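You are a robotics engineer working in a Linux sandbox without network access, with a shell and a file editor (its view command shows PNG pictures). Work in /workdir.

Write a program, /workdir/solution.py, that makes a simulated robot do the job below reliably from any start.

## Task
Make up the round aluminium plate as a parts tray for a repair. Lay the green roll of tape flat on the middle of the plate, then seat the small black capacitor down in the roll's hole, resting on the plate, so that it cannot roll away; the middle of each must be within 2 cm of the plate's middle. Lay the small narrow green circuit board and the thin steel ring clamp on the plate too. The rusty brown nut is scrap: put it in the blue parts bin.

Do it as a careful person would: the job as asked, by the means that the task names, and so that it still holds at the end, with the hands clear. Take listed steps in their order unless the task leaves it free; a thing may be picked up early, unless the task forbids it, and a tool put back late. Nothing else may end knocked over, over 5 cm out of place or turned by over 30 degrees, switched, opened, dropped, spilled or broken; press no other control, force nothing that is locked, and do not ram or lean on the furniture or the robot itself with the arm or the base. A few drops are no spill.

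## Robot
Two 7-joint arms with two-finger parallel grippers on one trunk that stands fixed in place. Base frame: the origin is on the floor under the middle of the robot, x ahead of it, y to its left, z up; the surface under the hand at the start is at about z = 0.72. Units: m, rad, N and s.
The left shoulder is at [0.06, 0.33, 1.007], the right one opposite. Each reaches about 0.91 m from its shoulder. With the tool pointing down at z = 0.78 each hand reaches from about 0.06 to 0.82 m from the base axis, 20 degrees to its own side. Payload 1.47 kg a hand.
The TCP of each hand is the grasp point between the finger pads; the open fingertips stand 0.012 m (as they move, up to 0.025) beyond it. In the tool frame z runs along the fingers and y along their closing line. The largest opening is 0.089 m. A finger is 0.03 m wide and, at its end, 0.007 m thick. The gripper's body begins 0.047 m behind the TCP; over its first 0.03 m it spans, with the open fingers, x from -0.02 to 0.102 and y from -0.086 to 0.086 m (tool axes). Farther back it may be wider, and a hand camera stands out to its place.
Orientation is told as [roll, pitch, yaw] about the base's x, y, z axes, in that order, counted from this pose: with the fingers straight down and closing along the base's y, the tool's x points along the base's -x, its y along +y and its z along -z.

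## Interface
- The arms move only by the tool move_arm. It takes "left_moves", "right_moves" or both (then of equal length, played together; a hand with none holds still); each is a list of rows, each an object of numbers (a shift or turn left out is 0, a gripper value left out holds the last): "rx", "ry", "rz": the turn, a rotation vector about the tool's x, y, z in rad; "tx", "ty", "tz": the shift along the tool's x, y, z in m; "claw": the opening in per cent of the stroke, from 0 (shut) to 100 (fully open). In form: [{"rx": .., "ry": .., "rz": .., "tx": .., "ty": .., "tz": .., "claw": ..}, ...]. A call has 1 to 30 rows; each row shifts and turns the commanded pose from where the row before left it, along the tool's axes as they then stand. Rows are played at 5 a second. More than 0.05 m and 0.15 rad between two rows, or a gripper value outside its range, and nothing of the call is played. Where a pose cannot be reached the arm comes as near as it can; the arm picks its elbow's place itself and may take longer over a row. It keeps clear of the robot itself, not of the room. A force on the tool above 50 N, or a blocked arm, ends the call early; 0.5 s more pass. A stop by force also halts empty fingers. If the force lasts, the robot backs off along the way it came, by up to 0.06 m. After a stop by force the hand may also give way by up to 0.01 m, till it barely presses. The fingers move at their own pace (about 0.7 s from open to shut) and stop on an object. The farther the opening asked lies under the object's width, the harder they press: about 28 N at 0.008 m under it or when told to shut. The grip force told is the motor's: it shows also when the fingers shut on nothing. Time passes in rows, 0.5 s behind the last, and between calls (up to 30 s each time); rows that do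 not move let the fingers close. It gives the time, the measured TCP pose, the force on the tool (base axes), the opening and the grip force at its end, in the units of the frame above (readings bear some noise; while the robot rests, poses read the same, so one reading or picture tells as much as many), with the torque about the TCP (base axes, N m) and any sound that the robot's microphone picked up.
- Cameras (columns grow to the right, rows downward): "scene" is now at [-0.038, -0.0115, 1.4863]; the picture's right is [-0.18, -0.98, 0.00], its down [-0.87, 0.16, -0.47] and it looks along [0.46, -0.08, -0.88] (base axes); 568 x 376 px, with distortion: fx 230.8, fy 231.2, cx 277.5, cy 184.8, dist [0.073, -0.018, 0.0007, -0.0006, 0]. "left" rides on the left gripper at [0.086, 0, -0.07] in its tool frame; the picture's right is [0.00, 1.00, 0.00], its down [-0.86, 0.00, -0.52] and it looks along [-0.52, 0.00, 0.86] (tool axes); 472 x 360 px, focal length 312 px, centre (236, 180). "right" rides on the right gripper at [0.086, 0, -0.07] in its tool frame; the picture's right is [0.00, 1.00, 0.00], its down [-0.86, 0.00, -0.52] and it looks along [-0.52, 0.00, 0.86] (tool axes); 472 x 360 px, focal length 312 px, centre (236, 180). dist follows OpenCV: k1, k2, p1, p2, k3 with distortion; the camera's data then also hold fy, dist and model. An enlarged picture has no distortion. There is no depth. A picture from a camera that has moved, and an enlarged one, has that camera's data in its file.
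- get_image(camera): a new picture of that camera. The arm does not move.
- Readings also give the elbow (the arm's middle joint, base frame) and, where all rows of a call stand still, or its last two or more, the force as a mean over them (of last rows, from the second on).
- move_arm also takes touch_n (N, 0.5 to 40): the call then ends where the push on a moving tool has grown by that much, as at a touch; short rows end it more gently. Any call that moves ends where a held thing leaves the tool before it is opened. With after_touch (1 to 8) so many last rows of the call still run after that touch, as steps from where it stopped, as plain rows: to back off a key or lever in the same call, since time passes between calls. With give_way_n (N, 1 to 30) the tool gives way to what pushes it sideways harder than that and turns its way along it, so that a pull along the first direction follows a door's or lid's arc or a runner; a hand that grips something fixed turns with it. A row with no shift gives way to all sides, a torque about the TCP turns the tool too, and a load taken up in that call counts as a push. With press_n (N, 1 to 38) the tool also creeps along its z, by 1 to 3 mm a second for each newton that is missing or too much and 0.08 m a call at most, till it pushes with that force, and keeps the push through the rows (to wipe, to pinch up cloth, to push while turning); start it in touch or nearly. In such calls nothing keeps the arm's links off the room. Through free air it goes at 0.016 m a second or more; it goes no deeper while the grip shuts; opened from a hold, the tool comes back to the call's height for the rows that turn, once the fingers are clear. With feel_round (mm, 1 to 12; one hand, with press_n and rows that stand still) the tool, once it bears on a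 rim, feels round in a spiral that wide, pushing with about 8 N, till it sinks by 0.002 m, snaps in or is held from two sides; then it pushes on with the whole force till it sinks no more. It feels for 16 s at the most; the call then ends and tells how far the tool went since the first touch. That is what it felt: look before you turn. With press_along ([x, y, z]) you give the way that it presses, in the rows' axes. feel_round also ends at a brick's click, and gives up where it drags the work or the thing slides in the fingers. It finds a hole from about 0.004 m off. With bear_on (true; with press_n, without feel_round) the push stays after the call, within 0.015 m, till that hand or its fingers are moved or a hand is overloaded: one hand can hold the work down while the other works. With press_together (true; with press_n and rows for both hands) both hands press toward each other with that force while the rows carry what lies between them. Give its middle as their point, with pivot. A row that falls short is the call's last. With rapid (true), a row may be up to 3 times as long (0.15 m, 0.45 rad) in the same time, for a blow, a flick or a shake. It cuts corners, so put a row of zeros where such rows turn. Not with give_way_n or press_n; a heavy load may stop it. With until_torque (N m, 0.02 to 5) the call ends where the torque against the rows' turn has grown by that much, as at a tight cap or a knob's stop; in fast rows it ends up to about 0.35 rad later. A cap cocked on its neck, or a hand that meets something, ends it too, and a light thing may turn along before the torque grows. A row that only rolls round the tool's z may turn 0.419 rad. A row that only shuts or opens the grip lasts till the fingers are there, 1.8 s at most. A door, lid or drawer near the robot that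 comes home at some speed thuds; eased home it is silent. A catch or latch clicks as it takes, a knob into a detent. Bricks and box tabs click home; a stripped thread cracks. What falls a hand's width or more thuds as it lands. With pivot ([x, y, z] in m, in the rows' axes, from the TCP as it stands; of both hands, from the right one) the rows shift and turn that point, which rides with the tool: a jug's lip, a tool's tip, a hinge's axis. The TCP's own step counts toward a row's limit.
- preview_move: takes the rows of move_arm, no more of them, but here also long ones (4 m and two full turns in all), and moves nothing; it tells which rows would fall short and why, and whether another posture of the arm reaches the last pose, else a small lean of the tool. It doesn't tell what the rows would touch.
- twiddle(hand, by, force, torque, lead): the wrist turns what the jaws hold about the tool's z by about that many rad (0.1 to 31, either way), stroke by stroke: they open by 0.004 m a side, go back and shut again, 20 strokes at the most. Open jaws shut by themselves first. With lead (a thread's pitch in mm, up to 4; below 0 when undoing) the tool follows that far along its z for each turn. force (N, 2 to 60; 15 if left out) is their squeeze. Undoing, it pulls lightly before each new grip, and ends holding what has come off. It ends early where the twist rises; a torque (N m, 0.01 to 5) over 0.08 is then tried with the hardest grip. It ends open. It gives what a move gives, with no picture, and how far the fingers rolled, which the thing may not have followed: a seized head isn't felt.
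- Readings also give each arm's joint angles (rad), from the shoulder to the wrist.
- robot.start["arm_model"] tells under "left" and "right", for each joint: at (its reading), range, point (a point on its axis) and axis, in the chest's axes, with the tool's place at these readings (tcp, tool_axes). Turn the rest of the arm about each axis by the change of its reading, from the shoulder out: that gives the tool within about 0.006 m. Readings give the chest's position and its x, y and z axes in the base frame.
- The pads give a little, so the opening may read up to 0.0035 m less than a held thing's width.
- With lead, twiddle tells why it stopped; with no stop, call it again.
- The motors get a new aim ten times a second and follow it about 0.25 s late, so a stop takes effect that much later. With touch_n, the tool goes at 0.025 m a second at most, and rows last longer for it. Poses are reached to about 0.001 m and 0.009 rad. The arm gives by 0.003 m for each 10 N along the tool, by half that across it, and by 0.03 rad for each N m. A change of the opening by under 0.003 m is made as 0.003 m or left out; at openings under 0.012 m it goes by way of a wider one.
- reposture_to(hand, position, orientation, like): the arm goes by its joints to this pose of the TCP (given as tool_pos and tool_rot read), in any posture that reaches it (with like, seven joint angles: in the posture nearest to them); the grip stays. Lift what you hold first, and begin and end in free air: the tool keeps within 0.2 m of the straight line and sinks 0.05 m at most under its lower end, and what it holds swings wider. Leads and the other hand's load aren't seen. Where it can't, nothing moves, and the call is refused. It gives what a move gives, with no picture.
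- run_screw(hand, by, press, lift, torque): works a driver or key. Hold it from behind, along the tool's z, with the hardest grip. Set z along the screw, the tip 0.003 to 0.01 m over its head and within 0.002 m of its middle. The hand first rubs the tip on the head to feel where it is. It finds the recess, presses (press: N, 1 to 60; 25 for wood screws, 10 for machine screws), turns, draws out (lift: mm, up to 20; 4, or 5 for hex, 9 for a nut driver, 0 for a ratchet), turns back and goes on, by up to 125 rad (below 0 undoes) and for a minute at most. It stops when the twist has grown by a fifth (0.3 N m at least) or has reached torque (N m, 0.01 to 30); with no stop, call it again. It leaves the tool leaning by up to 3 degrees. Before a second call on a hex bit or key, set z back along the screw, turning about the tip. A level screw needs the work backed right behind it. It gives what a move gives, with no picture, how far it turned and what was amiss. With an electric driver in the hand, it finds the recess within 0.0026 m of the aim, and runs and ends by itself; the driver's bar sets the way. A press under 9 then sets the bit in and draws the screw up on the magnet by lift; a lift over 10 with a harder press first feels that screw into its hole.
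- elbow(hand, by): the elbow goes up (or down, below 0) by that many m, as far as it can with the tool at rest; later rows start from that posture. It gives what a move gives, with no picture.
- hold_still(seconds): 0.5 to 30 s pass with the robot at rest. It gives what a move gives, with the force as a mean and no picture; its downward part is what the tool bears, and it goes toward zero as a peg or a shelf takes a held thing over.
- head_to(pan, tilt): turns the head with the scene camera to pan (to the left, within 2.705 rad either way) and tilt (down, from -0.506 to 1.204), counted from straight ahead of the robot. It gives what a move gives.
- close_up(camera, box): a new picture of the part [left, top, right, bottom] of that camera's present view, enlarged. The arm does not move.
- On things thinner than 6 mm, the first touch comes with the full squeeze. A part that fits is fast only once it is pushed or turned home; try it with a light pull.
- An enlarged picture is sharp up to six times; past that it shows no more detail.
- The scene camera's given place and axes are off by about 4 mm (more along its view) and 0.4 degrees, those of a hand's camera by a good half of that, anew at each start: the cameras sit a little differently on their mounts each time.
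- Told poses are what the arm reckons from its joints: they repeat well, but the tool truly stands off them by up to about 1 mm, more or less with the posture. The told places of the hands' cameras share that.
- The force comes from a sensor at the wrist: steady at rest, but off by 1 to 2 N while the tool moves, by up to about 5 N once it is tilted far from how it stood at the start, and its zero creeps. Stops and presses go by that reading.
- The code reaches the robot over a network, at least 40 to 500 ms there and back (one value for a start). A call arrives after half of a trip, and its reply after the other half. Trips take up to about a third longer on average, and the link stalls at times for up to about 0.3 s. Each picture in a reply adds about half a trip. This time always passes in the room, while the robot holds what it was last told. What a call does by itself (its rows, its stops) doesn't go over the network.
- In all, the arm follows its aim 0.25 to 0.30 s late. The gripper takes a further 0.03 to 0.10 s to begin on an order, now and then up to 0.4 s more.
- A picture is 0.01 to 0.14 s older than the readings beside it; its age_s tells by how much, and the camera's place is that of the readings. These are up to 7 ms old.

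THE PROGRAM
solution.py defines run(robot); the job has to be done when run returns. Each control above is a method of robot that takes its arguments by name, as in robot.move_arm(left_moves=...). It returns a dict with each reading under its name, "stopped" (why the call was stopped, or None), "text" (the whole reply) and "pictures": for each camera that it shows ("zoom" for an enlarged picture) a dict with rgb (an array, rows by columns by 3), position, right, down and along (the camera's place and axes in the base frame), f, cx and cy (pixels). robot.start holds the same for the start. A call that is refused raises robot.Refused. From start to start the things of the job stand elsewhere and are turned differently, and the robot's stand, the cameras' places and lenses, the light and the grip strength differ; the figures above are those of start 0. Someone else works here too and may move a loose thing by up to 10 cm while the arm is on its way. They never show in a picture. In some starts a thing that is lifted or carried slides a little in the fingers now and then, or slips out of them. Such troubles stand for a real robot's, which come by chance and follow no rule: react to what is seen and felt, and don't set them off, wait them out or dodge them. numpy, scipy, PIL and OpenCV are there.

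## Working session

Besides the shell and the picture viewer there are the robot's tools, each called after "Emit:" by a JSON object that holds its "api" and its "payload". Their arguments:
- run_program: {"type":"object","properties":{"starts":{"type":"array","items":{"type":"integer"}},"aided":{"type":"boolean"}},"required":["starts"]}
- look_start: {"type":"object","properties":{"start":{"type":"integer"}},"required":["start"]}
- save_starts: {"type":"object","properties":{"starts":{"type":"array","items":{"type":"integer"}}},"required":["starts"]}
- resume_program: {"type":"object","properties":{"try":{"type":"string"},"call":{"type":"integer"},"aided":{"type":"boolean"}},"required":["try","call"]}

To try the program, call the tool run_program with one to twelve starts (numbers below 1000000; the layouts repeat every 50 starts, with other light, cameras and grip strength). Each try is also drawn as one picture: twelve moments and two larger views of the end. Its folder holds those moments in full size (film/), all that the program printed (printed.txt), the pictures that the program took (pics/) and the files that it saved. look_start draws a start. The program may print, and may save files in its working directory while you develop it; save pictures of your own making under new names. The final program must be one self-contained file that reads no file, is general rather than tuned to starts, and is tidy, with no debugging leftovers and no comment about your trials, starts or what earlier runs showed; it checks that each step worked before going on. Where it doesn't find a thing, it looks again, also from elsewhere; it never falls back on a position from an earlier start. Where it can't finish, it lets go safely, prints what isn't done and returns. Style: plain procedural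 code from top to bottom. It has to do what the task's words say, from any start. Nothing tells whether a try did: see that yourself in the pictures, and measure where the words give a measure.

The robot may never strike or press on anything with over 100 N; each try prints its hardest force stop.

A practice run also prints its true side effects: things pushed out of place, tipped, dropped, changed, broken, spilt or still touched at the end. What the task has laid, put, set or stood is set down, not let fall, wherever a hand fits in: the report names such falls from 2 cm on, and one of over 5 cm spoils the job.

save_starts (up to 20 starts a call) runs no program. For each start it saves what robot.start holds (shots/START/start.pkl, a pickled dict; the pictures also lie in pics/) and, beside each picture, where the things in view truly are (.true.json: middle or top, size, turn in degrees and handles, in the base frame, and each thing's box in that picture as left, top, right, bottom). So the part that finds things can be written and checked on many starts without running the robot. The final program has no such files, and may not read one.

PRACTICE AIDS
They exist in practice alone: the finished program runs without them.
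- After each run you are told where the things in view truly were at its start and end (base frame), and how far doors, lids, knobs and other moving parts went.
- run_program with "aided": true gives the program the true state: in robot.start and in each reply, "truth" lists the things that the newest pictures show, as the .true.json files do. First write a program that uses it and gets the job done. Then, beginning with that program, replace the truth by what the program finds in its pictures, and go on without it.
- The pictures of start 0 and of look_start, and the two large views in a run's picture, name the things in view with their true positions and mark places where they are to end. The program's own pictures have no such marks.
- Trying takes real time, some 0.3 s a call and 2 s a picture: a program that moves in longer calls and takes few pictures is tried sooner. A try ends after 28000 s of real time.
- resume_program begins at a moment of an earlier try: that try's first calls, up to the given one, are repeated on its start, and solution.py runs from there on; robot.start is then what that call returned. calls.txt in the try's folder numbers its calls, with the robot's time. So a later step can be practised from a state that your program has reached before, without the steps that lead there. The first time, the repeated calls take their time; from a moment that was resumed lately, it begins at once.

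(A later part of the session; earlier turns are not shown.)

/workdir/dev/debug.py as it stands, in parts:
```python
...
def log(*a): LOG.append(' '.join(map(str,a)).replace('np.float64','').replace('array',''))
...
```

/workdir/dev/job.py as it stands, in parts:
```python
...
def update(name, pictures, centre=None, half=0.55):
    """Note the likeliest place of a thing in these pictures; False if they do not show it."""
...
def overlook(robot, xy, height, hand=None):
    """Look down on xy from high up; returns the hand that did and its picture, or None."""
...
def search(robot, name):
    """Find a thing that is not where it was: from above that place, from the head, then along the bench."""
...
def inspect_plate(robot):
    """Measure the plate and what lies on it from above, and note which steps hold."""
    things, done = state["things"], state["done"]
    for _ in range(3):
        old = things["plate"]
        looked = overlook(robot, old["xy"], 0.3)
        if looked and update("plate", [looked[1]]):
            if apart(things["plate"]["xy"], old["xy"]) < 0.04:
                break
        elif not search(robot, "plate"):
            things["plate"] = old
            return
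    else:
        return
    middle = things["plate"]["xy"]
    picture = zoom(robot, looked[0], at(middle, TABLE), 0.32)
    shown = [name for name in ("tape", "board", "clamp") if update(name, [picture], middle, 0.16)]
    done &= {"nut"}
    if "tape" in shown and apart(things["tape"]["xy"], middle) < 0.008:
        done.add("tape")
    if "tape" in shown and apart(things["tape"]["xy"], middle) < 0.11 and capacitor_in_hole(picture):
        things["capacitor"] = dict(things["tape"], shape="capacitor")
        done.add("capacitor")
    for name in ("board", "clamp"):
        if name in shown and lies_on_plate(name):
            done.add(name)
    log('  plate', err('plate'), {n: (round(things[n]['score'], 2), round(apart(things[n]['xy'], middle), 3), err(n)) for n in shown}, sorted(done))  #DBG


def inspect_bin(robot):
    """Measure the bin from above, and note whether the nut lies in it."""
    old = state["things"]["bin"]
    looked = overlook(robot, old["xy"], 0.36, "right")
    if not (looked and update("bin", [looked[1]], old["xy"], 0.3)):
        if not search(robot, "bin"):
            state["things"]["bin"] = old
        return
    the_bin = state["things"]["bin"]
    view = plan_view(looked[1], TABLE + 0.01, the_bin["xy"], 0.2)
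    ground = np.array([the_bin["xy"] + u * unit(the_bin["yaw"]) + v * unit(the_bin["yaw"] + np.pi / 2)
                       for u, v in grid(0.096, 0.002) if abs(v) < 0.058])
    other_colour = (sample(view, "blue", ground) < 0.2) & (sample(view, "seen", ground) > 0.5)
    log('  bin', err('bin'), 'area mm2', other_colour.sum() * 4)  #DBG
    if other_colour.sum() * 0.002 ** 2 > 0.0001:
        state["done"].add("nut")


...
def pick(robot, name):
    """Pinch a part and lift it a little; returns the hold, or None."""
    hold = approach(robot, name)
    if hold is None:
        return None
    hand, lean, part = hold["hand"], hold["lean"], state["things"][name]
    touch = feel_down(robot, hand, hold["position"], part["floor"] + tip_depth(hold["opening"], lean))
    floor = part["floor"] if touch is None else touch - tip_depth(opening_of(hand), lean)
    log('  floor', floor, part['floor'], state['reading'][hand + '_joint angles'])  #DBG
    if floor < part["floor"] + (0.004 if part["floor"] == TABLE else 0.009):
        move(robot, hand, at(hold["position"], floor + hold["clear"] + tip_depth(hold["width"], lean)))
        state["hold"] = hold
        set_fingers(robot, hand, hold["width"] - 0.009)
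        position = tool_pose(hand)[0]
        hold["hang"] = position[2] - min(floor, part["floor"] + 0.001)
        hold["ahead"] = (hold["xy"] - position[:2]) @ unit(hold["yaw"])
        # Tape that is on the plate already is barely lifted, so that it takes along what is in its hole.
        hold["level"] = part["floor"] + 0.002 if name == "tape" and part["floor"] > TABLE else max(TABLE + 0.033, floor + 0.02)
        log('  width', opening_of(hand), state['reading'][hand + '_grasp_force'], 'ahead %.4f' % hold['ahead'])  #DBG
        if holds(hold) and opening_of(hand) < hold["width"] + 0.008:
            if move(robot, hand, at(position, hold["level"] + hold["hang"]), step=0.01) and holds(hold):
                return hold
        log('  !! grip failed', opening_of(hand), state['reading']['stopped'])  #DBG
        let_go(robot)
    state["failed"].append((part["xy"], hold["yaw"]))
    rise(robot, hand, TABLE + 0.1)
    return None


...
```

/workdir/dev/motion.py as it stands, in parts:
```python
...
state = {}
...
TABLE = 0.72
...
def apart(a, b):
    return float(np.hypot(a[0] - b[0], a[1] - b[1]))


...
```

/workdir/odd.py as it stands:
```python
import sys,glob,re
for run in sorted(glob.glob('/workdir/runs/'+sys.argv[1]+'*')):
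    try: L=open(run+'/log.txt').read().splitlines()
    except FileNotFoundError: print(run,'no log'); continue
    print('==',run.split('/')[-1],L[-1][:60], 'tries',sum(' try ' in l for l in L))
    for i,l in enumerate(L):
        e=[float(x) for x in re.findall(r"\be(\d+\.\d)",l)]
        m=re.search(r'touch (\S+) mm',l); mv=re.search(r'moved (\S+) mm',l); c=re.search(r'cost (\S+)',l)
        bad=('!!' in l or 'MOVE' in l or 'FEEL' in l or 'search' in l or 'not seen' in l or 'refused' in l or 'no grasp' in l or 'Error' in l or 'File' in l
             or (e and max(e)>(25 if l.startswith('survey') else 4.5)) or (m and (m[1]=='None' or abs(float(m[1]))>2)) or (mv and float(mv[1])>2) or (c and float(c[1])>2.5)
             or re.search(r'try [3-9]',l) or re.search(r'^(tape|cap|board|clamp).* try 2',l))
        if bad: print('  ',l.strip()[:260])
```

Emit:
{"api": "run_program", "payload": {"starts": [1,2,4,5,9,14,18,23,24,25,26,27], "aided": true}}

```text
start 1: the program ran to its end; ended at 230 s after 157 calls; force stops 0; side effects: none; picture: runs/013_start1/film.png
truly, at the start (base frame, m): insulating tape middle [0.274, 0.247, 0.729], turned -19.0 degrees; aluminium plate middle [0.41, -0.02, 0.729], turned -90.0 degrees; small black capacitor middle [0.513, 0.211, 0.728], turned 66.0 degrees; green circuit board middle [0.617, 0.024, 0.723], turned -151.0 degrees; steel neck clamp middle [0.587, 0.173, 0.722], turned -22.0 degrees; rusty nut middle [0.419, 0.381, 0.726], turned 27.0 degrees; salvage bin middle [0.388, -0.331, 0.782], turned -106.0 degrees
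truly, at the end (base frame, m): insulating tape middle [0.413, -0.024, 0.731], turned -19.0 degrees; aluminium plate middle [0.41, -0.02, 0.729], turned -90.0 degrees; small black capacitor middle [0.411, -0.022, 0.73], turned 67.0 degrees; green circuit board middle [0.376, 0.042, 0.725], turned -150.0 degrees; steel neck clamp middle [0.476, -0.019, 0.724], turned -22.0 degrees; rusty nut middle [0.423, -0.342, 0.73], turned -15.0 degrees; salvage bin middle [0.388, -0.331, 0.783], turned -106.0 degrees
truly, parts that move: pliers handle turns from 0 (shut) to 32 (open) degrees: 0.1 at the start, 0.1 to 0.1 on the way, 0.1 at the end

start 2: the program ran to its end; ended at 235 s after 137 calls; force stops 0; side effects: none; picture: runs/013_start2/film.png
truly, at the start (base frame, m): insulating tape middle [0.377, 0.203, 0.729], turned 107.0 degrees; aluminium plate middle [0.452, -0.009, 0.729], turned 0.0 degrees; small black capacitor middle [0.491, 0.344, 0.728], turned -32.0 degrees; green circuit board middle [0.723, 0.096, 0.723], turned 71.0 degrees; steel neck clamp middle [0.704, 0.187, 0.722], turned -145.0 degrees; rusty nut middle [0.446, 0.203, 0.726], turned -141.0 degrees; salvage bin middle [0.326, -0.349, 0.782], turned 55.0 degrees
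truly, at the end (base frame, m): insulating tape middle [0.454, -0.01, 0.731], turned 107.0 degrees; aluminium plate middle [0.452, -0.009, 0.729], turned 0.0 degrees; small black capacitor middle [0.457, -0.012, 0.73], turned -40.0 degrees; green circuit board middle [0.517, -0.029, 0.725], turned 71.0 degrees; steel neck clamp middle [0.392, 0.018, 0.724], turned -175.0 degrees; rusty nut middle [0.357, -0.369, 0.73], turned 146.0 degrees; salvage bin middle [0.326, -0.349, 0.783], turned 55.0 degrees
truly, parts that move: pliers handle turns from 0 (shut) to 32 (open) degrees: 0.1 at the start, 0.1 to 0.1 on the way, 0.1 at the end

start 4: the program ran to its end; ended at 252 s after 164 calls; force stops 0; side effects: none; picture: runs/013_start4/film.png
truly, at the start (base frame, m): insulating tape middle [0.262, 0.374, 0.729], turned -121.0 degrees; aluminium plate middle [0.411, -0.002, 0.729], turned 2.0 degrees; small black capacitor middle [0.498, 0.19, 0.728], turned 134.0 degrees; green circuit board middle [0.684, -0.008, 0.723], turned -18.0 degrees; steel neck clamp middle [0.423, 0.262, 0.722], turned -111.0 degrees; rusty nut middle [0.6, 0.105, 0.726], turned -163.0 degrees; salvage bin middle [0.318, -0.39, 0.782], turned 159.0 degrees
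truly, at the end (base frame, m): insulating tape middle [0.409, 0.0, 0.731], turned -121.0 degrees; aluminium plate middle [0.411, -0.002, 0.729], turned 2.0 degrees; small black capacitor middle [0.406, -0.003, 0.73], turned 121.0 degrees; green circuit board middle [0.434, 0.064, 0.725], turned -18.0 degrees; steel neck clamp middle [0.347, -0.023, 0.724], turned -125.0 degrees; rusty nut middle [0.304, -0.422, 0.73], turned 70.0 degrees; salvage bin middle [0.318, -0.39, 0.783], turned 159.0 degrees
truly, parts that move: pliers handle turns from 0 (shut) to 32 (open) degrees: 0.1 at the start, 0.1 to 0.1 on the way, 0.1 at the end

start 5: the program ran to its end; ended at 279 s after 146 calls; force stops 0; side effects: none; picture: runs/013_start5/film.png
truly, at the start (base frame, m): insulating tape middle [0.313, 0.293, 0.729], turned 29.0 degrees; aluminium plate middle [0.336, -0.078, 0.729], turned -6.0 degrees; small black capacitor middle [0.418, 0.331, 0.728], turned 160.0 degrees; green circuit board middle [0.687, 0.091, 0.723], turned -32.0 degrees; steel neck clamp middle [0.402, 0.181, 0.722], turned -29.0 degrees; rusty nut middle [0.426, 0.127, 0.726], turned 110.0 degrees; salvage bin middle [0.527, -0.396, 0.782], turned 6.0 degrees; television front frame middle [0.717, 0.449, 0.884], turned -71.0 degrees; purple toothbrush middle [0.727, 0.225, 0.728], turned 24.0 degrees
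truly, at the end (base frame, m): insulating tape middle [0.335, -0.08, 0.731], turned 29.0 degrees; aluminium plate middle [0.336, -0.078, 0.729], turned -6.0 degrees; small black capacitor middle [0.336, -0.075, 0.73], turned -167.0 degrees; green circuit board middle [0.371, -0.018, 0.725], turned -32.0 degrees; steel neck clamp middle [0.399, -0.083, 0.724], turned -28.0 degrees; rusty nut middle [0.531, -0.432, 0.73], turned 36.0 degrees; salvage bin middle [0.527, -0.396, 0.783], turned 6.0 degrees
truly, parts that move: pliers handle turns from 0 (shut) to 32 (open) degrees: 0.1 at the start, 0.1 to 0.1 on the way, 0.1 at the end

start 9: the program ran to its end; ended at 274 s after 158 calls; force stops 0; side effects: none; picture: runs/013_start9/film.png
truly, at the start (base frame, m): insulating tape middle [0.498, 0.194, 0.729], turned 88.0 degrees; aluminium plate middle [0.378, -0.009, 0.729], turned -177.0 degrees; small black capacitor middle [0.527, 0.286, 0.728], turned 170.0 degrees; green circuit board middle [0.487, 0.303, 0.723], turned 83.0 degrees; steel neck clamp middle [0.732, 0.135, 0.722], turned -5.0 degrees; rusty nut middle [0.273, 0.388, 0.726], turned -84.0 degrees; salvage bin middle [0.475, -0.325, 0.782], turned 98.0 degrees
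truly, at the end (base frame, m): insulating tape middle [0.379, -0.01, 0.731], turned 88.0 degrees; aluminium plate middle [0.378, -0.009, 0.729], turned -177.0 degrees; small black capacitor middle [0.375, -0.01, 0.73], turned 171.0 degrees; green circuit board middle [0.308, 0.001, 0.725], turned 83.0 degrees; steel neck clamp middle [0.427, -0.049, 0.724], turned -4.0 degrees; rusty nut middle [0.441, -0.33, 0.73], turned 8.0 degrees; salvage bin middle [0.475, -0.325, 0.783], turned 98.0 degrees
truly, parts that move: pliers handle turns from 0 (shut) to 32 (open) degrees: 0.1 at the start, 0.1 to 0.1 on the way, 0.1 at the end

start 14: the program ran to its end; ended at 262 s after 140 calls; force stops 0; side effects: none; picture: runs/013_start14/film.png
truly, at the start (base frame, m): insulating tape middle [0.308, 0.203, 0.729], turned -167.0 degrees; aluminium plate middle [0.41, -0.07, 0.729], turned -90.0 degrees; small black capacitor middle [0.383, 0.265, 0.728], turned -163.0 degrees; green circuit board middle [0.612, -0.031, 0.723], turned 41.0 degrees; steel neck clamp middle [0.397, 0.123, 0.722], turned 7.0 degrees; rusty nut middle [0.335, 0.287, 0.726], turned -55.0 degrees; salvage bin middle [0.45, -0.372, 0.782], turned 146.0 degrees
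truly, at the end (base frame, m): insulating tape middle [0.413, -0.07, 0.731], turned -168.0 degrees; aluminium plate middle [0.41, -0.07, 0.729], turned -90.0 degrees; small black capacitor middle [0.413, -0.073, 0.73], turned -165.0 degrees; green circuit board middle [0.434, -0.003, 0.725], turned -8.0 degrees; steel neck clamp middle [0.339, -0.059, 0.724], turned 7.0 degrees; rusty nut middle [0.428, -0.4, 0.73], turned 175.0 degrees; salvage bin middle [0.45, -0.372, 0.783], turned 146.0 degrees
truly, parts that move: pliers handle turns from 0 (shut) to 32 (open) degrees: 0.1 at the start, 0.1 to 0.1 on the way, 0.1 at the end

start 18: the program ran to its end; ended at 288 s after 162 calls; force stops 0; side effects: none; picture: runs/013_start18/film.png
truly, at the start (base frame, m): insulating tape middle [0.562, 0.204, 0.729], turned -138.0 degrees; aluminium plate middle [0.485, -0.047, 0.729], turned 91.0 degrees; small black capacitor middle [0.66, 0.172, 0.728], turned -27.0 degrees; green circuit board middle [0.735, 0.016, 0.723], turned -132.0 degrees; steel neck clamp middle [0.55, 0.331, 0.722], turned 55.0 degrees; rusty nut middle [0.475, 0.49, 0.726], turned 139.0 degrees; salvage bin middle [0.552, -0.333, 0.782], turned -89.0 degrees
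truly, at the end (base frame, m): insulating tape middle [0.49, -0.049, 0.731], turned -135.0 degrees; aluminium plate middle [0.485, -0.047, 0.729], turned 91.0 degrees; small black capacitor middle [0.486, -0.049, 0.73], turned -27.0 degrees; green circuit board middle [0.535, -0.091, 0.725], turned -132.0 degrees; steel neck clamp middle [0.501, 0.02, 0.724], turned 57.0 degrees; rusty nut middle [0.516, -0.335, 0.73], turned -58.0 degrees; salvage bin middle [0.552, -0.333, 0.783], turned -89.0 degrees
truly, parts that move: pliers handle turns from 0 (shut) to 32 (open) degrees: 0.1 at the start, 0.1 to 0.1 on the way, 0.1 at the end

start 23: the program ran to its end; ended at 287 s after 159 calls; force stops 0; side effects: none; picture: runs/013_start23/film.png
truly, at the start (base frame, m): insulating tape middle [0.351, 0.269, 0.729], turned -20.0 degrees; aluminium plate middle [0.436, -0.057, 0.729], turned -84.0 degrees; small black capacitor middle [0.438, 0.317, 0.728], turned 141.0 degrees; green circuit board middle [0.728, -0.033, 0.723], turned -108.0 degrees; steel neck clamp middle [0.612, 0.141, 0.722], turned 72.0 degrees; rusty nut middle [0.532, 0.29, 0.726], turned -5.0 degrees; salvage bin middle [0.492, -0.38, 0.782], turned -68.0 degrees
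truly, at the end (base frame, m): insulating tape middle [0.437, -0.057, 0.731], turned -20.0 degrees; aluminium plate middle [0.436, -0.057, 0.729], turned -84.0 degrees; small black capacitor middle [0.436, -0.058, 0.73], turned 140.0 degrees; green circuit board middle [0.506, -0.08, 0.725], turned -118.0 degrees; steel neck clamp middle [0.465, -0.005, 0.724], turned 81.0 degrees; rusty nut middle [0.458, -0.392, 0.734], turned -68.0 degrees; salvage bin middle [0.492, -0.38, 0.783], turned -68.0 degrees
truly, parts that move: pliers handle turns from 0 (shut) to 32 (open) degrees: 0.1 at the start, 0.1 to 0.1 on the way, 0.1 at the end

start 24: the program ran to its end; ended at 1810 s after 1142 calls; force stops 0; side effects: metal plate tipped; metal plate on the floor; tape on the floor; salvage bin was pushed out of place; metal plate was pushed out of place; metal plate was dropped, not set down; picture: runs/013_start24/film.png
truly, at the start (base frame, m): insulating tape middle [0.496, 0.338, 0.729], turned -21.0 degrees; aluminium plate middle [0.41, -0.02, 0.729], turned -90.0 degrees; small black capacitor middle [0.599, 0.214, 0.728], turned -99.0 degrees; green circuit board middle [0.711, 0.084, 0.723], turned 161.0 degrees; steel neck clamp middle [0.41, 0.386, 0.722], turned -51.0 degrees; rusty nut middle [0.676, 0.176, 0.726], turned -137.0 degrees; salvage bin middle [0.445, -0.339, 0.782], turned 134.0 degrees
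truly, at the end (base frame, m): insulating tape middle [0.313, -1.231, 0.009], turned -148.0 degrees; aluminium plate middle [0.274, -0.452, 0.14], turned -152.0 degrees; small black capacitor middle [0.599, 0.214, 0.728], turned -99.0 degrees; green circuit board middle [0.712, 0.08, 0.723], turned 161.0 degrees; steel neck clamp middle [0.403, 0.387, 0.722], turned -50.0 degrees; rusty nut middle [0.418, -0.362, 0.726], turned 164.0 degrees; salvage bin middle [0.183, -0.75, 0.063], turned -53.0 degrees
truly, parts that move: pliers handle turns from 0 (shut) to 32 (open) degrees: 0.1 at the start, 0.1 to 0.1 on the way, 0.1 at the end; television channel up key slides from 0 (shut) to 2 (open) mm: -0 at the start, -0 to -0 on the way, -0 at the end; television channel down key slides from 0 (shut) to 2 (open) mm: -0 at the start, -0 to -0 on the way, -0 at the end; television volume up key slides from 0 (shut) to 2 (open) mm: -0 at the start, -0 to -0 on the way, -0 at the end; television volume down key slides from 0 (shut) to 2 (open) mm: -0 at the start, -0 to -0 on the way, -0 at the end; television menu key slides from 0 (shut) to 2 (open) mm: -0 at the start, -0 to -0 on the way, -0 at the end; television power key slides from 0 (shut) to 2 (open) mm: -0 at the start, -0 to -0 on the way, -0 at the end
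Not done: the tape is not on the middle of the plate
Not done: the capacitor is not in the tape's hole
Not done: the circuit board is not on the plate
Not done: the ring clamp is not on the plate
Not done: the nut is not in the bin

start 25: the program ran to its end; ended at 242 s after 152 calls; force stops 0; side effects: none; picture: runs/013_start25/film.png
truly, at the start (base frame, m): insulating tape middle [0.329, 0.456, 0.729], turned -140.0 degrees; aluminium plate middle [0.448, 0.034, 0.729], turned -97.0 degrees; small black capacitor middle [0.554, 0.259, 0.728], turned -128.0 degrees; green circuit board middle [0.787, 0.155, 0.723], turned -142.0 degrees; steel neck clamp middle [0.58, 0.443, 0.722], turned 47.0 degrees; rusty nut middle [0.717, 0.223, 0.726], turned -37.0 degrees; salvage bin middle [0.555, -0.258, 0.782], turned -97.0 degrees
truly, at the end (base frame, m): insulating tape middle [0.447, 0.032, 0.731], turned -140.0 degrees; aluminium plate middle [0.448, 0.034, 0.729], turned -97.0 degrees; small black capacitor middle [0.446, 0.033, 0.73], turned -128.0 degrees; green circuit board middle [0.479, -0.031, 0.725], turned -157.0 degrees; steel neck clamp middle [0.505, 0.064, 0.724], turned 42.0 degrees; rusty nut middle [0.508, -0.254, 0.73], turned 114.0 degrees; salvage bin middle [0.555, -0.258, 0.783], turned -97.0 degrees
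truly, parts that move: pliers handle turns from 0 (shut) to 32 (open) degrees: 0.1 at the start, 0.1 to 0.1 on the way, 0.1 at the end

start 26: the program ran to its end; ended at 380 s after 236 calls; force stops 0; side effects: none; picture: runs/013_start26/film.png
truly, at the start (base frame, m): insulating tape middle [0.391, 0.284, 0.729], turned -102.0 degrees; aluminium plate middle [0.41, 0.03, 0.729], turned -90.0 degrees; small black capacitor middle [0.427, 0.439, 0.728], turned -50.0 degrees; green circuit board middle [0.75, 0.07, 0.723], turned 51.0 degrees; steel neck clamp middle [0.51, 0.304, 0.722], turned 81.0 degrees; rusty nut middle [0.424, 0.503, 0.726], turned -2.0 degrees; salvage bin middle [0.418, -0.279, 0.782], turned -154.0 degrees
truly, at the end (base frame, m): insulating tape middle [0.41, 0.029, 0.731], turned -101.0 degrees; aluminium plate middle [0.41, 0.03, 0.729], turned -90.0 degrees; small black capacitor middle [0.41, 0.03, 0.73], turned -50.0 degrees; green circuit board middle [0.391, 0.096, 0.725], turned 14.0 degrees; steel neck clamp middle [0.461, 0.067, 0.724], turned 66.0 degrees; rusty nut middle [0.433, -0.312, 0.73], turned -64.0 degrees; salvage bin middle [0.418, -0.279, 0.783], turned -154.0 degrees
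truly, parts that move: television channel up key slides from 0 (shut) to 2 (open) mm: -0 at the start, -0 to -0 on the way, -0 at the end; television channel down key slides from 0 (shut) to 2 (open) mm: -0 at the start, -0 to -0 on the way, -0 at the end; television volume up key slides from 0 (shut) to 2 (open) mm: -0 at the start, -0 to -0 on the way, -0 at the end; television volume down key slides from 0 (shut) to 2 (open) mm: -0 at the start, -0 to -0 on the way, -0 at the end; pliers handle turns from 0 (shut) to 32 (open) degrees: 0.1 at the start, 0.1 to 0.1 on the way, 0.1 at the end; television menu key slides from 0 (shut) to 2 (open) mm: -0 at the start, -0 to -0 on the way, -0 at the end; television power key slides from 0 (shut) to 2 (open) mm: -0 at the start, -0 to -0 on the way, -0 at the end

start 27: the program ran to its end; ended at 268 s after 198 calls; force stops 0; side effects: none; picture: runs/013_start27/film.png
truly, at the start (base frame, m): insulating tape middle [0.347, 0.457, 0.729], turned 153.0 degrees; aluminium plate middle [0.416, 0.018, 0.729], turned 179.0 degrees; small black capacitor middle [0.531, 0.244, 0.728], turned -100.0 degrees; green circuit board middle [0.695, 0.163, 0.723], turned -86.0 degrees; steel neck clamp middle [0.61, 0.246, 0.722], turned 96.0 degrees; rusty nut middle [0.299, 0.335, 0.726], turned 28.0 degrees; salvage bin middle [0.485, -0.314, 0.782], turned -111.0 degrees
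truly, at the end (base frame, m): insulating tape middle [0.418, 0.017, 0.731], turned 153.0 degrees; aluminium plate middle [0.416, 0.018, 0.729], turned 179.0 degrees; small black capacitor middle [0.531, 0.244, 0.728], turned -100.0 degrees; green circuit board middle [0.486, 0.023, 0.725], turned -86.0 degrees; steel neck clamp middle [0.61, 0.246, 0.722], turned 96.0 degrees; rusty nut middle [0.52, -0.326, 0.73], turned -21.0 degrees; salvage bin middle [0.485, -0.314, 0.783], turned -111.0 degrees
truly, parts that move: television channel up key slides from 0 (shut) to 2 (open) mm: -0 at the start, -0 to -0 on the way, -0 at the end; television channel down key slides from 0 (shut) to 2 (open) mm: -0 at the start, -0 to -0 on the way, -0 at the end; television volume up key slides from 0 (shut) to 2 (open) mm: -0 at the start, -0 to -0 on the way, -0 at the end; television volume down key slides from 0 (shut) to 2 (open) mm: -0 at the start, -0 to -0 on the way, -0 at the end; pliers handle turns from 0 (shut) to 32 (open) degrees: 0.1 at the start, 0.1 to 0.1 on the way, 0.1 at the end
Not done: the capacitor is not in the tape's hole
Not done: the ring clamp is not on the plate
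```

```bash
cd /workdir; head -40 runs/013_start24/log.txt | cut -c1-260; python3 odd.py 013 | grep -v "^   *search\|survey" | awk '/start24/{s=1} /start25/{s=0} !s' | cut -c1-200
```

```text
FAULT taperim
   reposture left [0.998, -0.627, -0.932, 1.789, -0.496, 1.738, -2.068]
     -> [-0.367, -0.265, -0.024, 1.819, -0.003, 1.59, -2.538] None
survey {'bin': (([ 0.443, -0.329]), 0.81, 'e9.8'), 'plate': (([ 0.409, -0.015]), 0.84, 'e4.6'), 'clamp': (([0.41 , 0.387]), 0.6, 'e4.7'), 'nut': (([0.672, 0.181]), 0.9, 'e6.6'), 'tape': (([0.493, 0.342]), 0.96, 'e4.6'), 'board': (([0.706, 0.09 ]), 0.99, 'e7.4'
  bin e1.1 area mm2 0
  plate e1.0 {} []
tape try 1 t=28
    hover tape 0.97 e0.4 ('left', 'yaw 0.39 lean 0.00 cost 0.04 open 0.082 w 0.062')
    again tape 0.97 moved 0.5 mm 0.00
  floor 0.7205999999999999 0.72 [-0.122, 0.358, 0.096, 2.365, -0.086, 0.424, -2.704]
  width 0.0604 26.0 ahead 0.0004
  ## dropped tape [0.44224496 0.11692427]
  !! LOST tape [0.443  0.1162 0.778 ] None
    (truth: tape moved [0.496, 0.338, 0.729] -> [0.447, 0.073, 0.737] tilt 11)
    hole black 0.01
  plate e0.7 {'tape': (0.82, 0.101, 'e3.0')} []
tape try 2 t=58
    hover tape 0.73 e4.3 ('left', 'yaw -0.26 lean 0.00 cost 0.03 open 0.082 w 0.062')
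    again tape 0.53 moved 3.4 mm 0.00
  floor 0.73 0.723590697866737 [0.29, 0.422, 0.279, 2.234, -0.244, 0.515, -2.639]
  width 0.064 26.2 ahead -0.0000
    (truth: tape moved [0.447, 0.073, 0.737] -> [0.406, -0.018, 0.739] tilt 15)
    (truth: plate moved [0.411, -0.02, 0.729] -> [0.366, -0.123, 0.729] tilt 0)
    (truth: bin moved [0.445, -0.339, 0.782] -> [0.446, -0.344, 0.783] tilt 0)
  !! follow plate [-0.04539757 -0.09792   ]
    (truth: plate moved [0.366, -0.123, 0.729] -> [0.308, -0.217, 0.729] tilt 0)
    (truth: bin moved [0.446, -0.344, 0.783] -> [0.457, -0.373, 0.783] tilt 0)
  !! follow plate [-0.05705659 -0.09388   ]
    (truth: plate moved [0.308, -0.217, 0.729] -> [0.308, -0.326, 0.729] tilt 0)
    (truth: bin moved [0.457, -0.373, 0.783] -> [0.495, -0.44, 0.783] tilt 0)
  !! follow plate [ 0.00102549 -0.11029   ]
    (truth: plate moved [0.308, -0.326, 0.729] -> [0.308, -0.443, 0.729] tilt 0)
    (truth: bin moved [0.495, -0.44, 0.783] -> [0.235, -0.821, 0.094] tilt 58)
  !! follow plate [ 0.0008453 -0.11645  ]
  lower tape touch -1.2 mm 0.0633
   MOVE left [ 0.133 -0.301  1.02 ] -0.65 -0.2 got [ 0.1842 -0.3078  0.9902] -0.62 -0.143 None [1.105, 0.597, 0.469, 1.232, -0.386, 1.292, -2.173]
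   MOVE left [ 0.133 -0.301  1.02 ] -0.65 -0.2 got [ 0.1519 -0.248   1.0277] -0.54 -0.185 None [0.986, 0.323, 0.583, 1.543, -0.349, 1.241, -2.053]
    (truth: bin moved [0.235, -0.821, 0.094] -> [0.183, -0.75, 0.063] tilt 0)
  plate e2.9 {'tape': (0.67, 0.117, 'e3.5')} []
tape try 3 t=102
== 013_start1 END ['board', 'capacitor', 'clamp', 'nut', 'tape'] t=230 {'l tries 7
   !! LOST capacitor [ 0.3727 -0.0042  0.758 ] None
   capacitor try 2 t=84
   again capacitor 0.37 moved 7.8 mm 1.19
== 013_start14 END ['board', 'capacitor', 'clamp', 'nut', 'tape'] t=262 {'l tries 6
   !! LOST board [ 0.3952 -0.0526  0.7788] None
   board try 2 t=134
== 013_start18 END ['board', 'capacitor', 'clamp', 'nut', 'tape'] t=288 {'l tries 7
   !! LOST clamp [ 0.4918 -0.0309  0.7784] None
   clamp try 2 t=161
== 013_start2 END ['board', 'capacitor', 'clamp', 'nut', 'tape'] t=235 {'l tries 6
   !! LOST capacitor [0.4091 0.0186 0.7681] None
   capacitor try 2 t=90
== 013_start23 END ['board', 'capacitor', 'clamp', 'nut', 'tape'] t=287 {'l tries 7
   !! LOST clamp [ 0.506  -0.0735  0.7778] None
   clamp try 2 t=166
   lower clamp touch -2.4 mm 0.0328
   MOVE left [0.434 0.139 0.78 ] 0.96 0.0 got [0.4537 0.1688 0.7787] 0.96 -0.002 stopped in row 6 (left hand): the held thing left the tool; the commanded pose is now the measured one [0.007, 0.222, 0
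   !! LOST nut [0.4537 0.1688 0.7787] stopped in row 6 (left hand): the held thing left the tool; the commanded pose is now the measured one
== 013_start25 END ['board', 'capacitor', 'clamp', 'nut', 'tape'] t=242 {'l tries 6
   !! follow plate [-0.05291159 -0.06192   ]
   again clamp 0.02 moved 5.4 mm 0.00
   !! follow bin [-0.07367  0.05137]
== 013_start26 END ['board', 'capacitor', 'clamp', 'nut', 'tape'] t=380 {'l tries 6
   FEEL stopped in row 19 (right hand): the held thing left the tool; the commanded pose is now the measured one
   lower nut touch 73.9 mm 0.0104
   !! LOST nut [ 0.4328 -0.3115  0.8246] stopped in row 19 (right hand): the held thing left the tool; the commanded pose is now the measured one
== 013_start27 END ['board', 'nut', 'tape'] t=268 {'left': (0.76, ([ 3.2, - tries 8
   capacitor try 7 t=78
   clamp try 7 t=157
   MOVE right [ 0.359 -0.067  0.78 ] -0.35 0.0 got [0.3244 0.138  0.7801] 0.08 -0.004 stopped in row 8 (right hand): the held thing left the tool; the commanded pose is now the measured one [0.681, 0.
   !! LOST nut [0.3244 0.138  0.7801] stopped in row 8 (right hand): the held thing left the tool; the commanded pose is now the measured one
== 013_start4 END ['board', 'capacitor', 'clamp', 'nut', 'tape'] t=252 {'l tries 7
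   again capacitor 0.00 moved 17.3 mm 0.69
   !! LOST capacitor [0.4263 0.0179 0.7858] None
   capacitor try 2 t=91
   capacitor try 3 t=102
   again capacitor 0.63 moved 2.2 mm 0.48
== 013_start5 END ['board', 'capacitor', 'clamp', 'nut', 'tape'] t=279 {'l tries 6
   !! LOST capacitor [0.3617 0.0557 0.7875] None
   capacitor try 2 t=103
   again capacitor 0.35 moved 7.3 mm 0.18
== 013_start9 END ['board', 'capacitor', 'clamp', 'nut', 'tape'] t=274 {'l tries 7
   !! LOST nut [0.3766 0.0391 0.7792] None
   nut try 3 t=216
```

View /workdir/runs/013_start24/film.png

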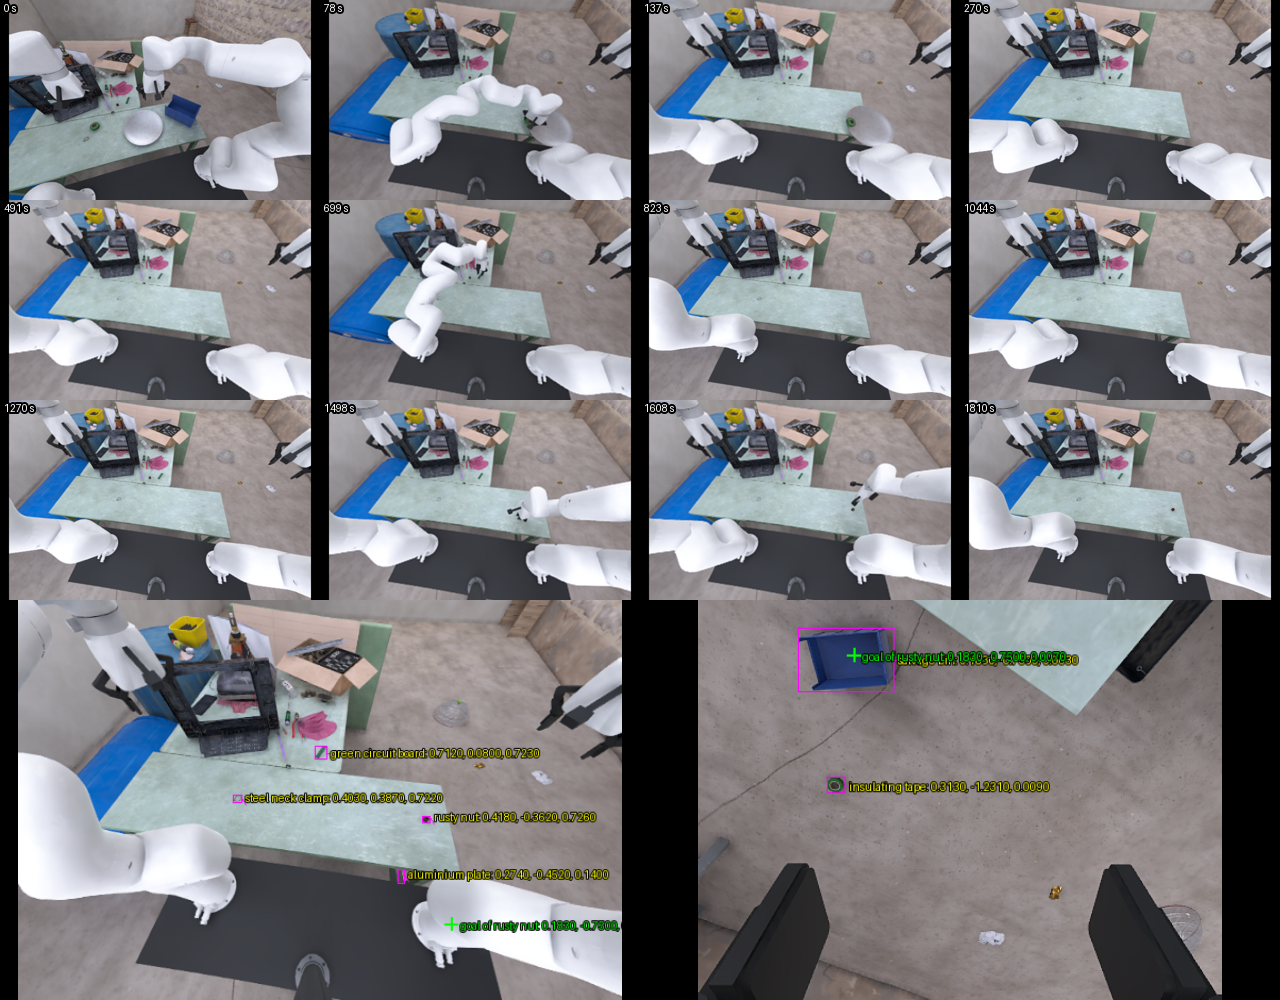

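```bash
cd /workdir && awk '/##/{f=1} f' runs/013_start4/log.txt | head -16 | cut -c1-200; python3 - <<'EOF'
p='/workdir/dev/job.py'; s=open(p).read()
old=s[s.index("        # Tape that is on the plate already"):s.index("        log('  width'")]
s=s.replace(old,'''        # Tape that is near the middle with the capacitor in it is barely lifted, so that it takes the capacitor along.
        slide = name == "tape" and "capacitor" in state["done"] and apart(part["xy"], state["things"]["plate"]["xy"]) < 0.05
        hold["level"] = floor + 0.004 if slide else max(TABLE + 0.033, floor + 0.02)
''')
s=s.replace('''    things, done = state["things"], state["done"]
    for _ in range(3):
        old = things["plate"]
        looked = overlook(robot, old["xy"], 0.3)
        if looked and update("plate", [looked[1]]):
            if apart(things["plate"]["xy"], old["xy"]) < 0.04:
                break
        elif not search(robot, "plate"):
            things["plate"] = old
            return
    else:
        return
''','''    things, done = state["things"], state["done"]
    for _ in range(3):
        expected = things["plate"]["xy"]
        looked = overlook(robot, expected, 0.3)
        if looked and update("plate", [looked[1]]):
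            if apart(things["plate"]["xy"], expected) < 0.04:
                break
        elif not search(robot, "plate"):
            done &= {"nut"}
            return
    else:
        return
''')
s=s.replace('''    old = state["things"]["bin"]
    looked = overlook(robot, old["xy"], 0.36, "right")
    if not (looked and update("bin", [looked[1]], old["xy"], 0.3)):
        if not search(robot, "bin"):
            state["things"]["bin"] = old
        return
''','''    for _ in range(3):
        expected = state["things"]["bin"]["xy"]
        looked = overlook(robot, expected, 0.36, "right")
        if looked and update("bin", [looked[1]], expected, 0.3):
            if apart(state["things"]["bin"]["xy"], expected) < 0.04:
                break
        elif not search(robot, "bin"):
            return
    else:
        return
''')
open(p,'w').write(s)
EOF
grep -n "def inspect_plate" -A 62 dev/job.py
```

```text
  ## dropped capacitor [0.42628509 0.01803905]
  !! LOST capacitor [0.4263 0.0179 0.7858] None
    (truth: capacitor moved [0.488, 0.257, 0.728] -> [0.433, 0.034, 0.73] tilt 123)
    hole black 0.00
  plate e0.8 {'tape': (0.98, 0.002, 'e0.5')} ['tape']
capacitor try 2 t=91
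    hover capacitor 0.69 e0.8 ('left', 'yaw 0.47 lean 0.00 cost 1.64 open 0.036 w 0.022')
    again capacitor 0.65 moved 0.5 mm 0.03
  floor 0.7414066666666667 0.722 [0.63, 0.372, 0.026, 2.208, -0.012, 0.559, -2.009]
    hole black 0.00
  plate e0.7 {'tape': (0.98, 0.003, 'e0.6')} ['tape']
capacitor try 3 t=102
    hover capacitor 0.66 e1.6 ('left', 'yaw 0.91 lean 0.00 cost 0.48 open 0.036 w 0.022')
    hover capacitor 0.67 e2.3 ('left', 'yaw 0.93 lean 0.00 cost 0.43 open 0.036 w 0.022')
    again capacitor 0.63 moved 2.2 mm 0.48
    hover capacitor 0.65 e2.6 ('left', 'yaw 0.96 lean 0.00 cost 0.57 open 0.036 w 0.022')
124:def inspect_plate(robot):
125-    """Measure the plate and what lies on it from above, and note which steps hold."""
126-    things, done = state["things"], state["done"]
127-    for _ in range(3):
128-        expected = things["plate"]["xy"]
129-        looked = overlook(robot, expected, 0.3)
130-        if looked and update("plate", [looked[1]]):
131-            if apart(things["plate"]["xy"], expected) < 0.04:
132-                break
133-        elif not search(robot, "plate"):
134-            done &= {"nut"}
135-            return
136-    else:
137-        return
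138-    middle = things["plate"]["xy"]
139-    picture = zoom(robot, looked[0], at(middle, TABLE), 0.32)
140-    shown = [name for name in ("tape", "board", "clamp") if update(name, [picture], middle, 0.16)]
141-    done &= {"nut"}
142-    if "tape" in shown and apart(things["tape"]["xy"], middle) < 0.008:
143-        done.add("tape")
144-    if "tape" in shown and apart(things["tape"]["xy"], middle) < 0.11 and capacitor_in_hole(picture):
145-        things["capacitor"] = dict(things["tape"], shape="capacitor")
146-        done.add("capacitor")
147-    for name in ("board", "clamp"):
148-        if name in shown and lies_on_plate(name):
149-            done.add(name)
150-    log('  plate', err('plate'), {n: (round(things[n]['score'], 2), round(apart(things[n]['xy'], middle), 3), err(n)) for n in shown}, sorted(done))  #DBG
151-
152-
153-def inspect_bin(robot):
154-    """Measure the bin from above, and note whether the nut lies in it."""
155-    for _ in range(3):
156-        expected = state["things"]["bin"]["xy"]
157-        looked = overlook(robot, expected, 0.36, "right")
158-        if looked and update("bin", [looked[1]], expected, 0.3):
159-            if apart(state["things"]["bin"]["xy"], expected) < 0.04:
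160-                break
161-        elif not search(robot, "bin"):
162-            return
163-    else:
164-        return
165-    the_bin = state["things"]["bin"]
166-    view = plan_view(looked[1], TABLE + 0.01, the_bin["xy"], 0.2)
167-    ground = np.array([the_bin["xy"] + u * unit(the_bin["yaw"]) + v * unit(the_bin["yaw"] + np.pi / 2)
168-                       for u, v in grid(0.096, 0.002) if abs(v) < 0.058])
169-    other_colour = (sample(view, "blue", ground) < 0.2) & (sample(view, "seen", ground) > 0.5)
170-    log('  bin', err('bin'), 'area mm2', other_colour.sum() * 4)  #DBG
171-    if other_colour.sum() * 0.002 ** 2 > 0.0001:
172-        state["done"].add("nut")
173-
174-
175-# ---------------------------------------------------------------- picking up
176-# The ways to pinch each shape: yaw of the hand against the shape's, width, height of the part,
177-# height of the fingertips over the ground, how far askew the fingers may close, and a cost.
178-# The capacitor is held high, so that it reaches into the tape's hole when the fingers rest on the tape.
179-GRIPS = {
180-    "tape": [(0.0, 0.062, 0.010, 0.003, 0.0, 0.0)],
181-    "capacitor": [(np.pi / 2, 0.022, 0.012, 0.007, 0.0, 0.0), (0.0, 0.016, 0.008, 0.003, 0.0, 0.9)],
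182-    "board": [(0.0, 0.020, 0.006, 0.0005, 1.05, 0.0)],
183-    "clamp": [(0.0, 0.031, 0.002, 0.0003, 0.0, 0.0)],
184-    "nut": [(np.pi / 6, 0.021, 0.007, 0.001, 0.0, 0.0)],
185-    "upright nut": [(np.pi / 2, 0.012, 0.012, 0.003, 0.0, 0.0), (0.0, 0.024, 0.012, 0.003, 0.0, 0.6)],
186-}
```

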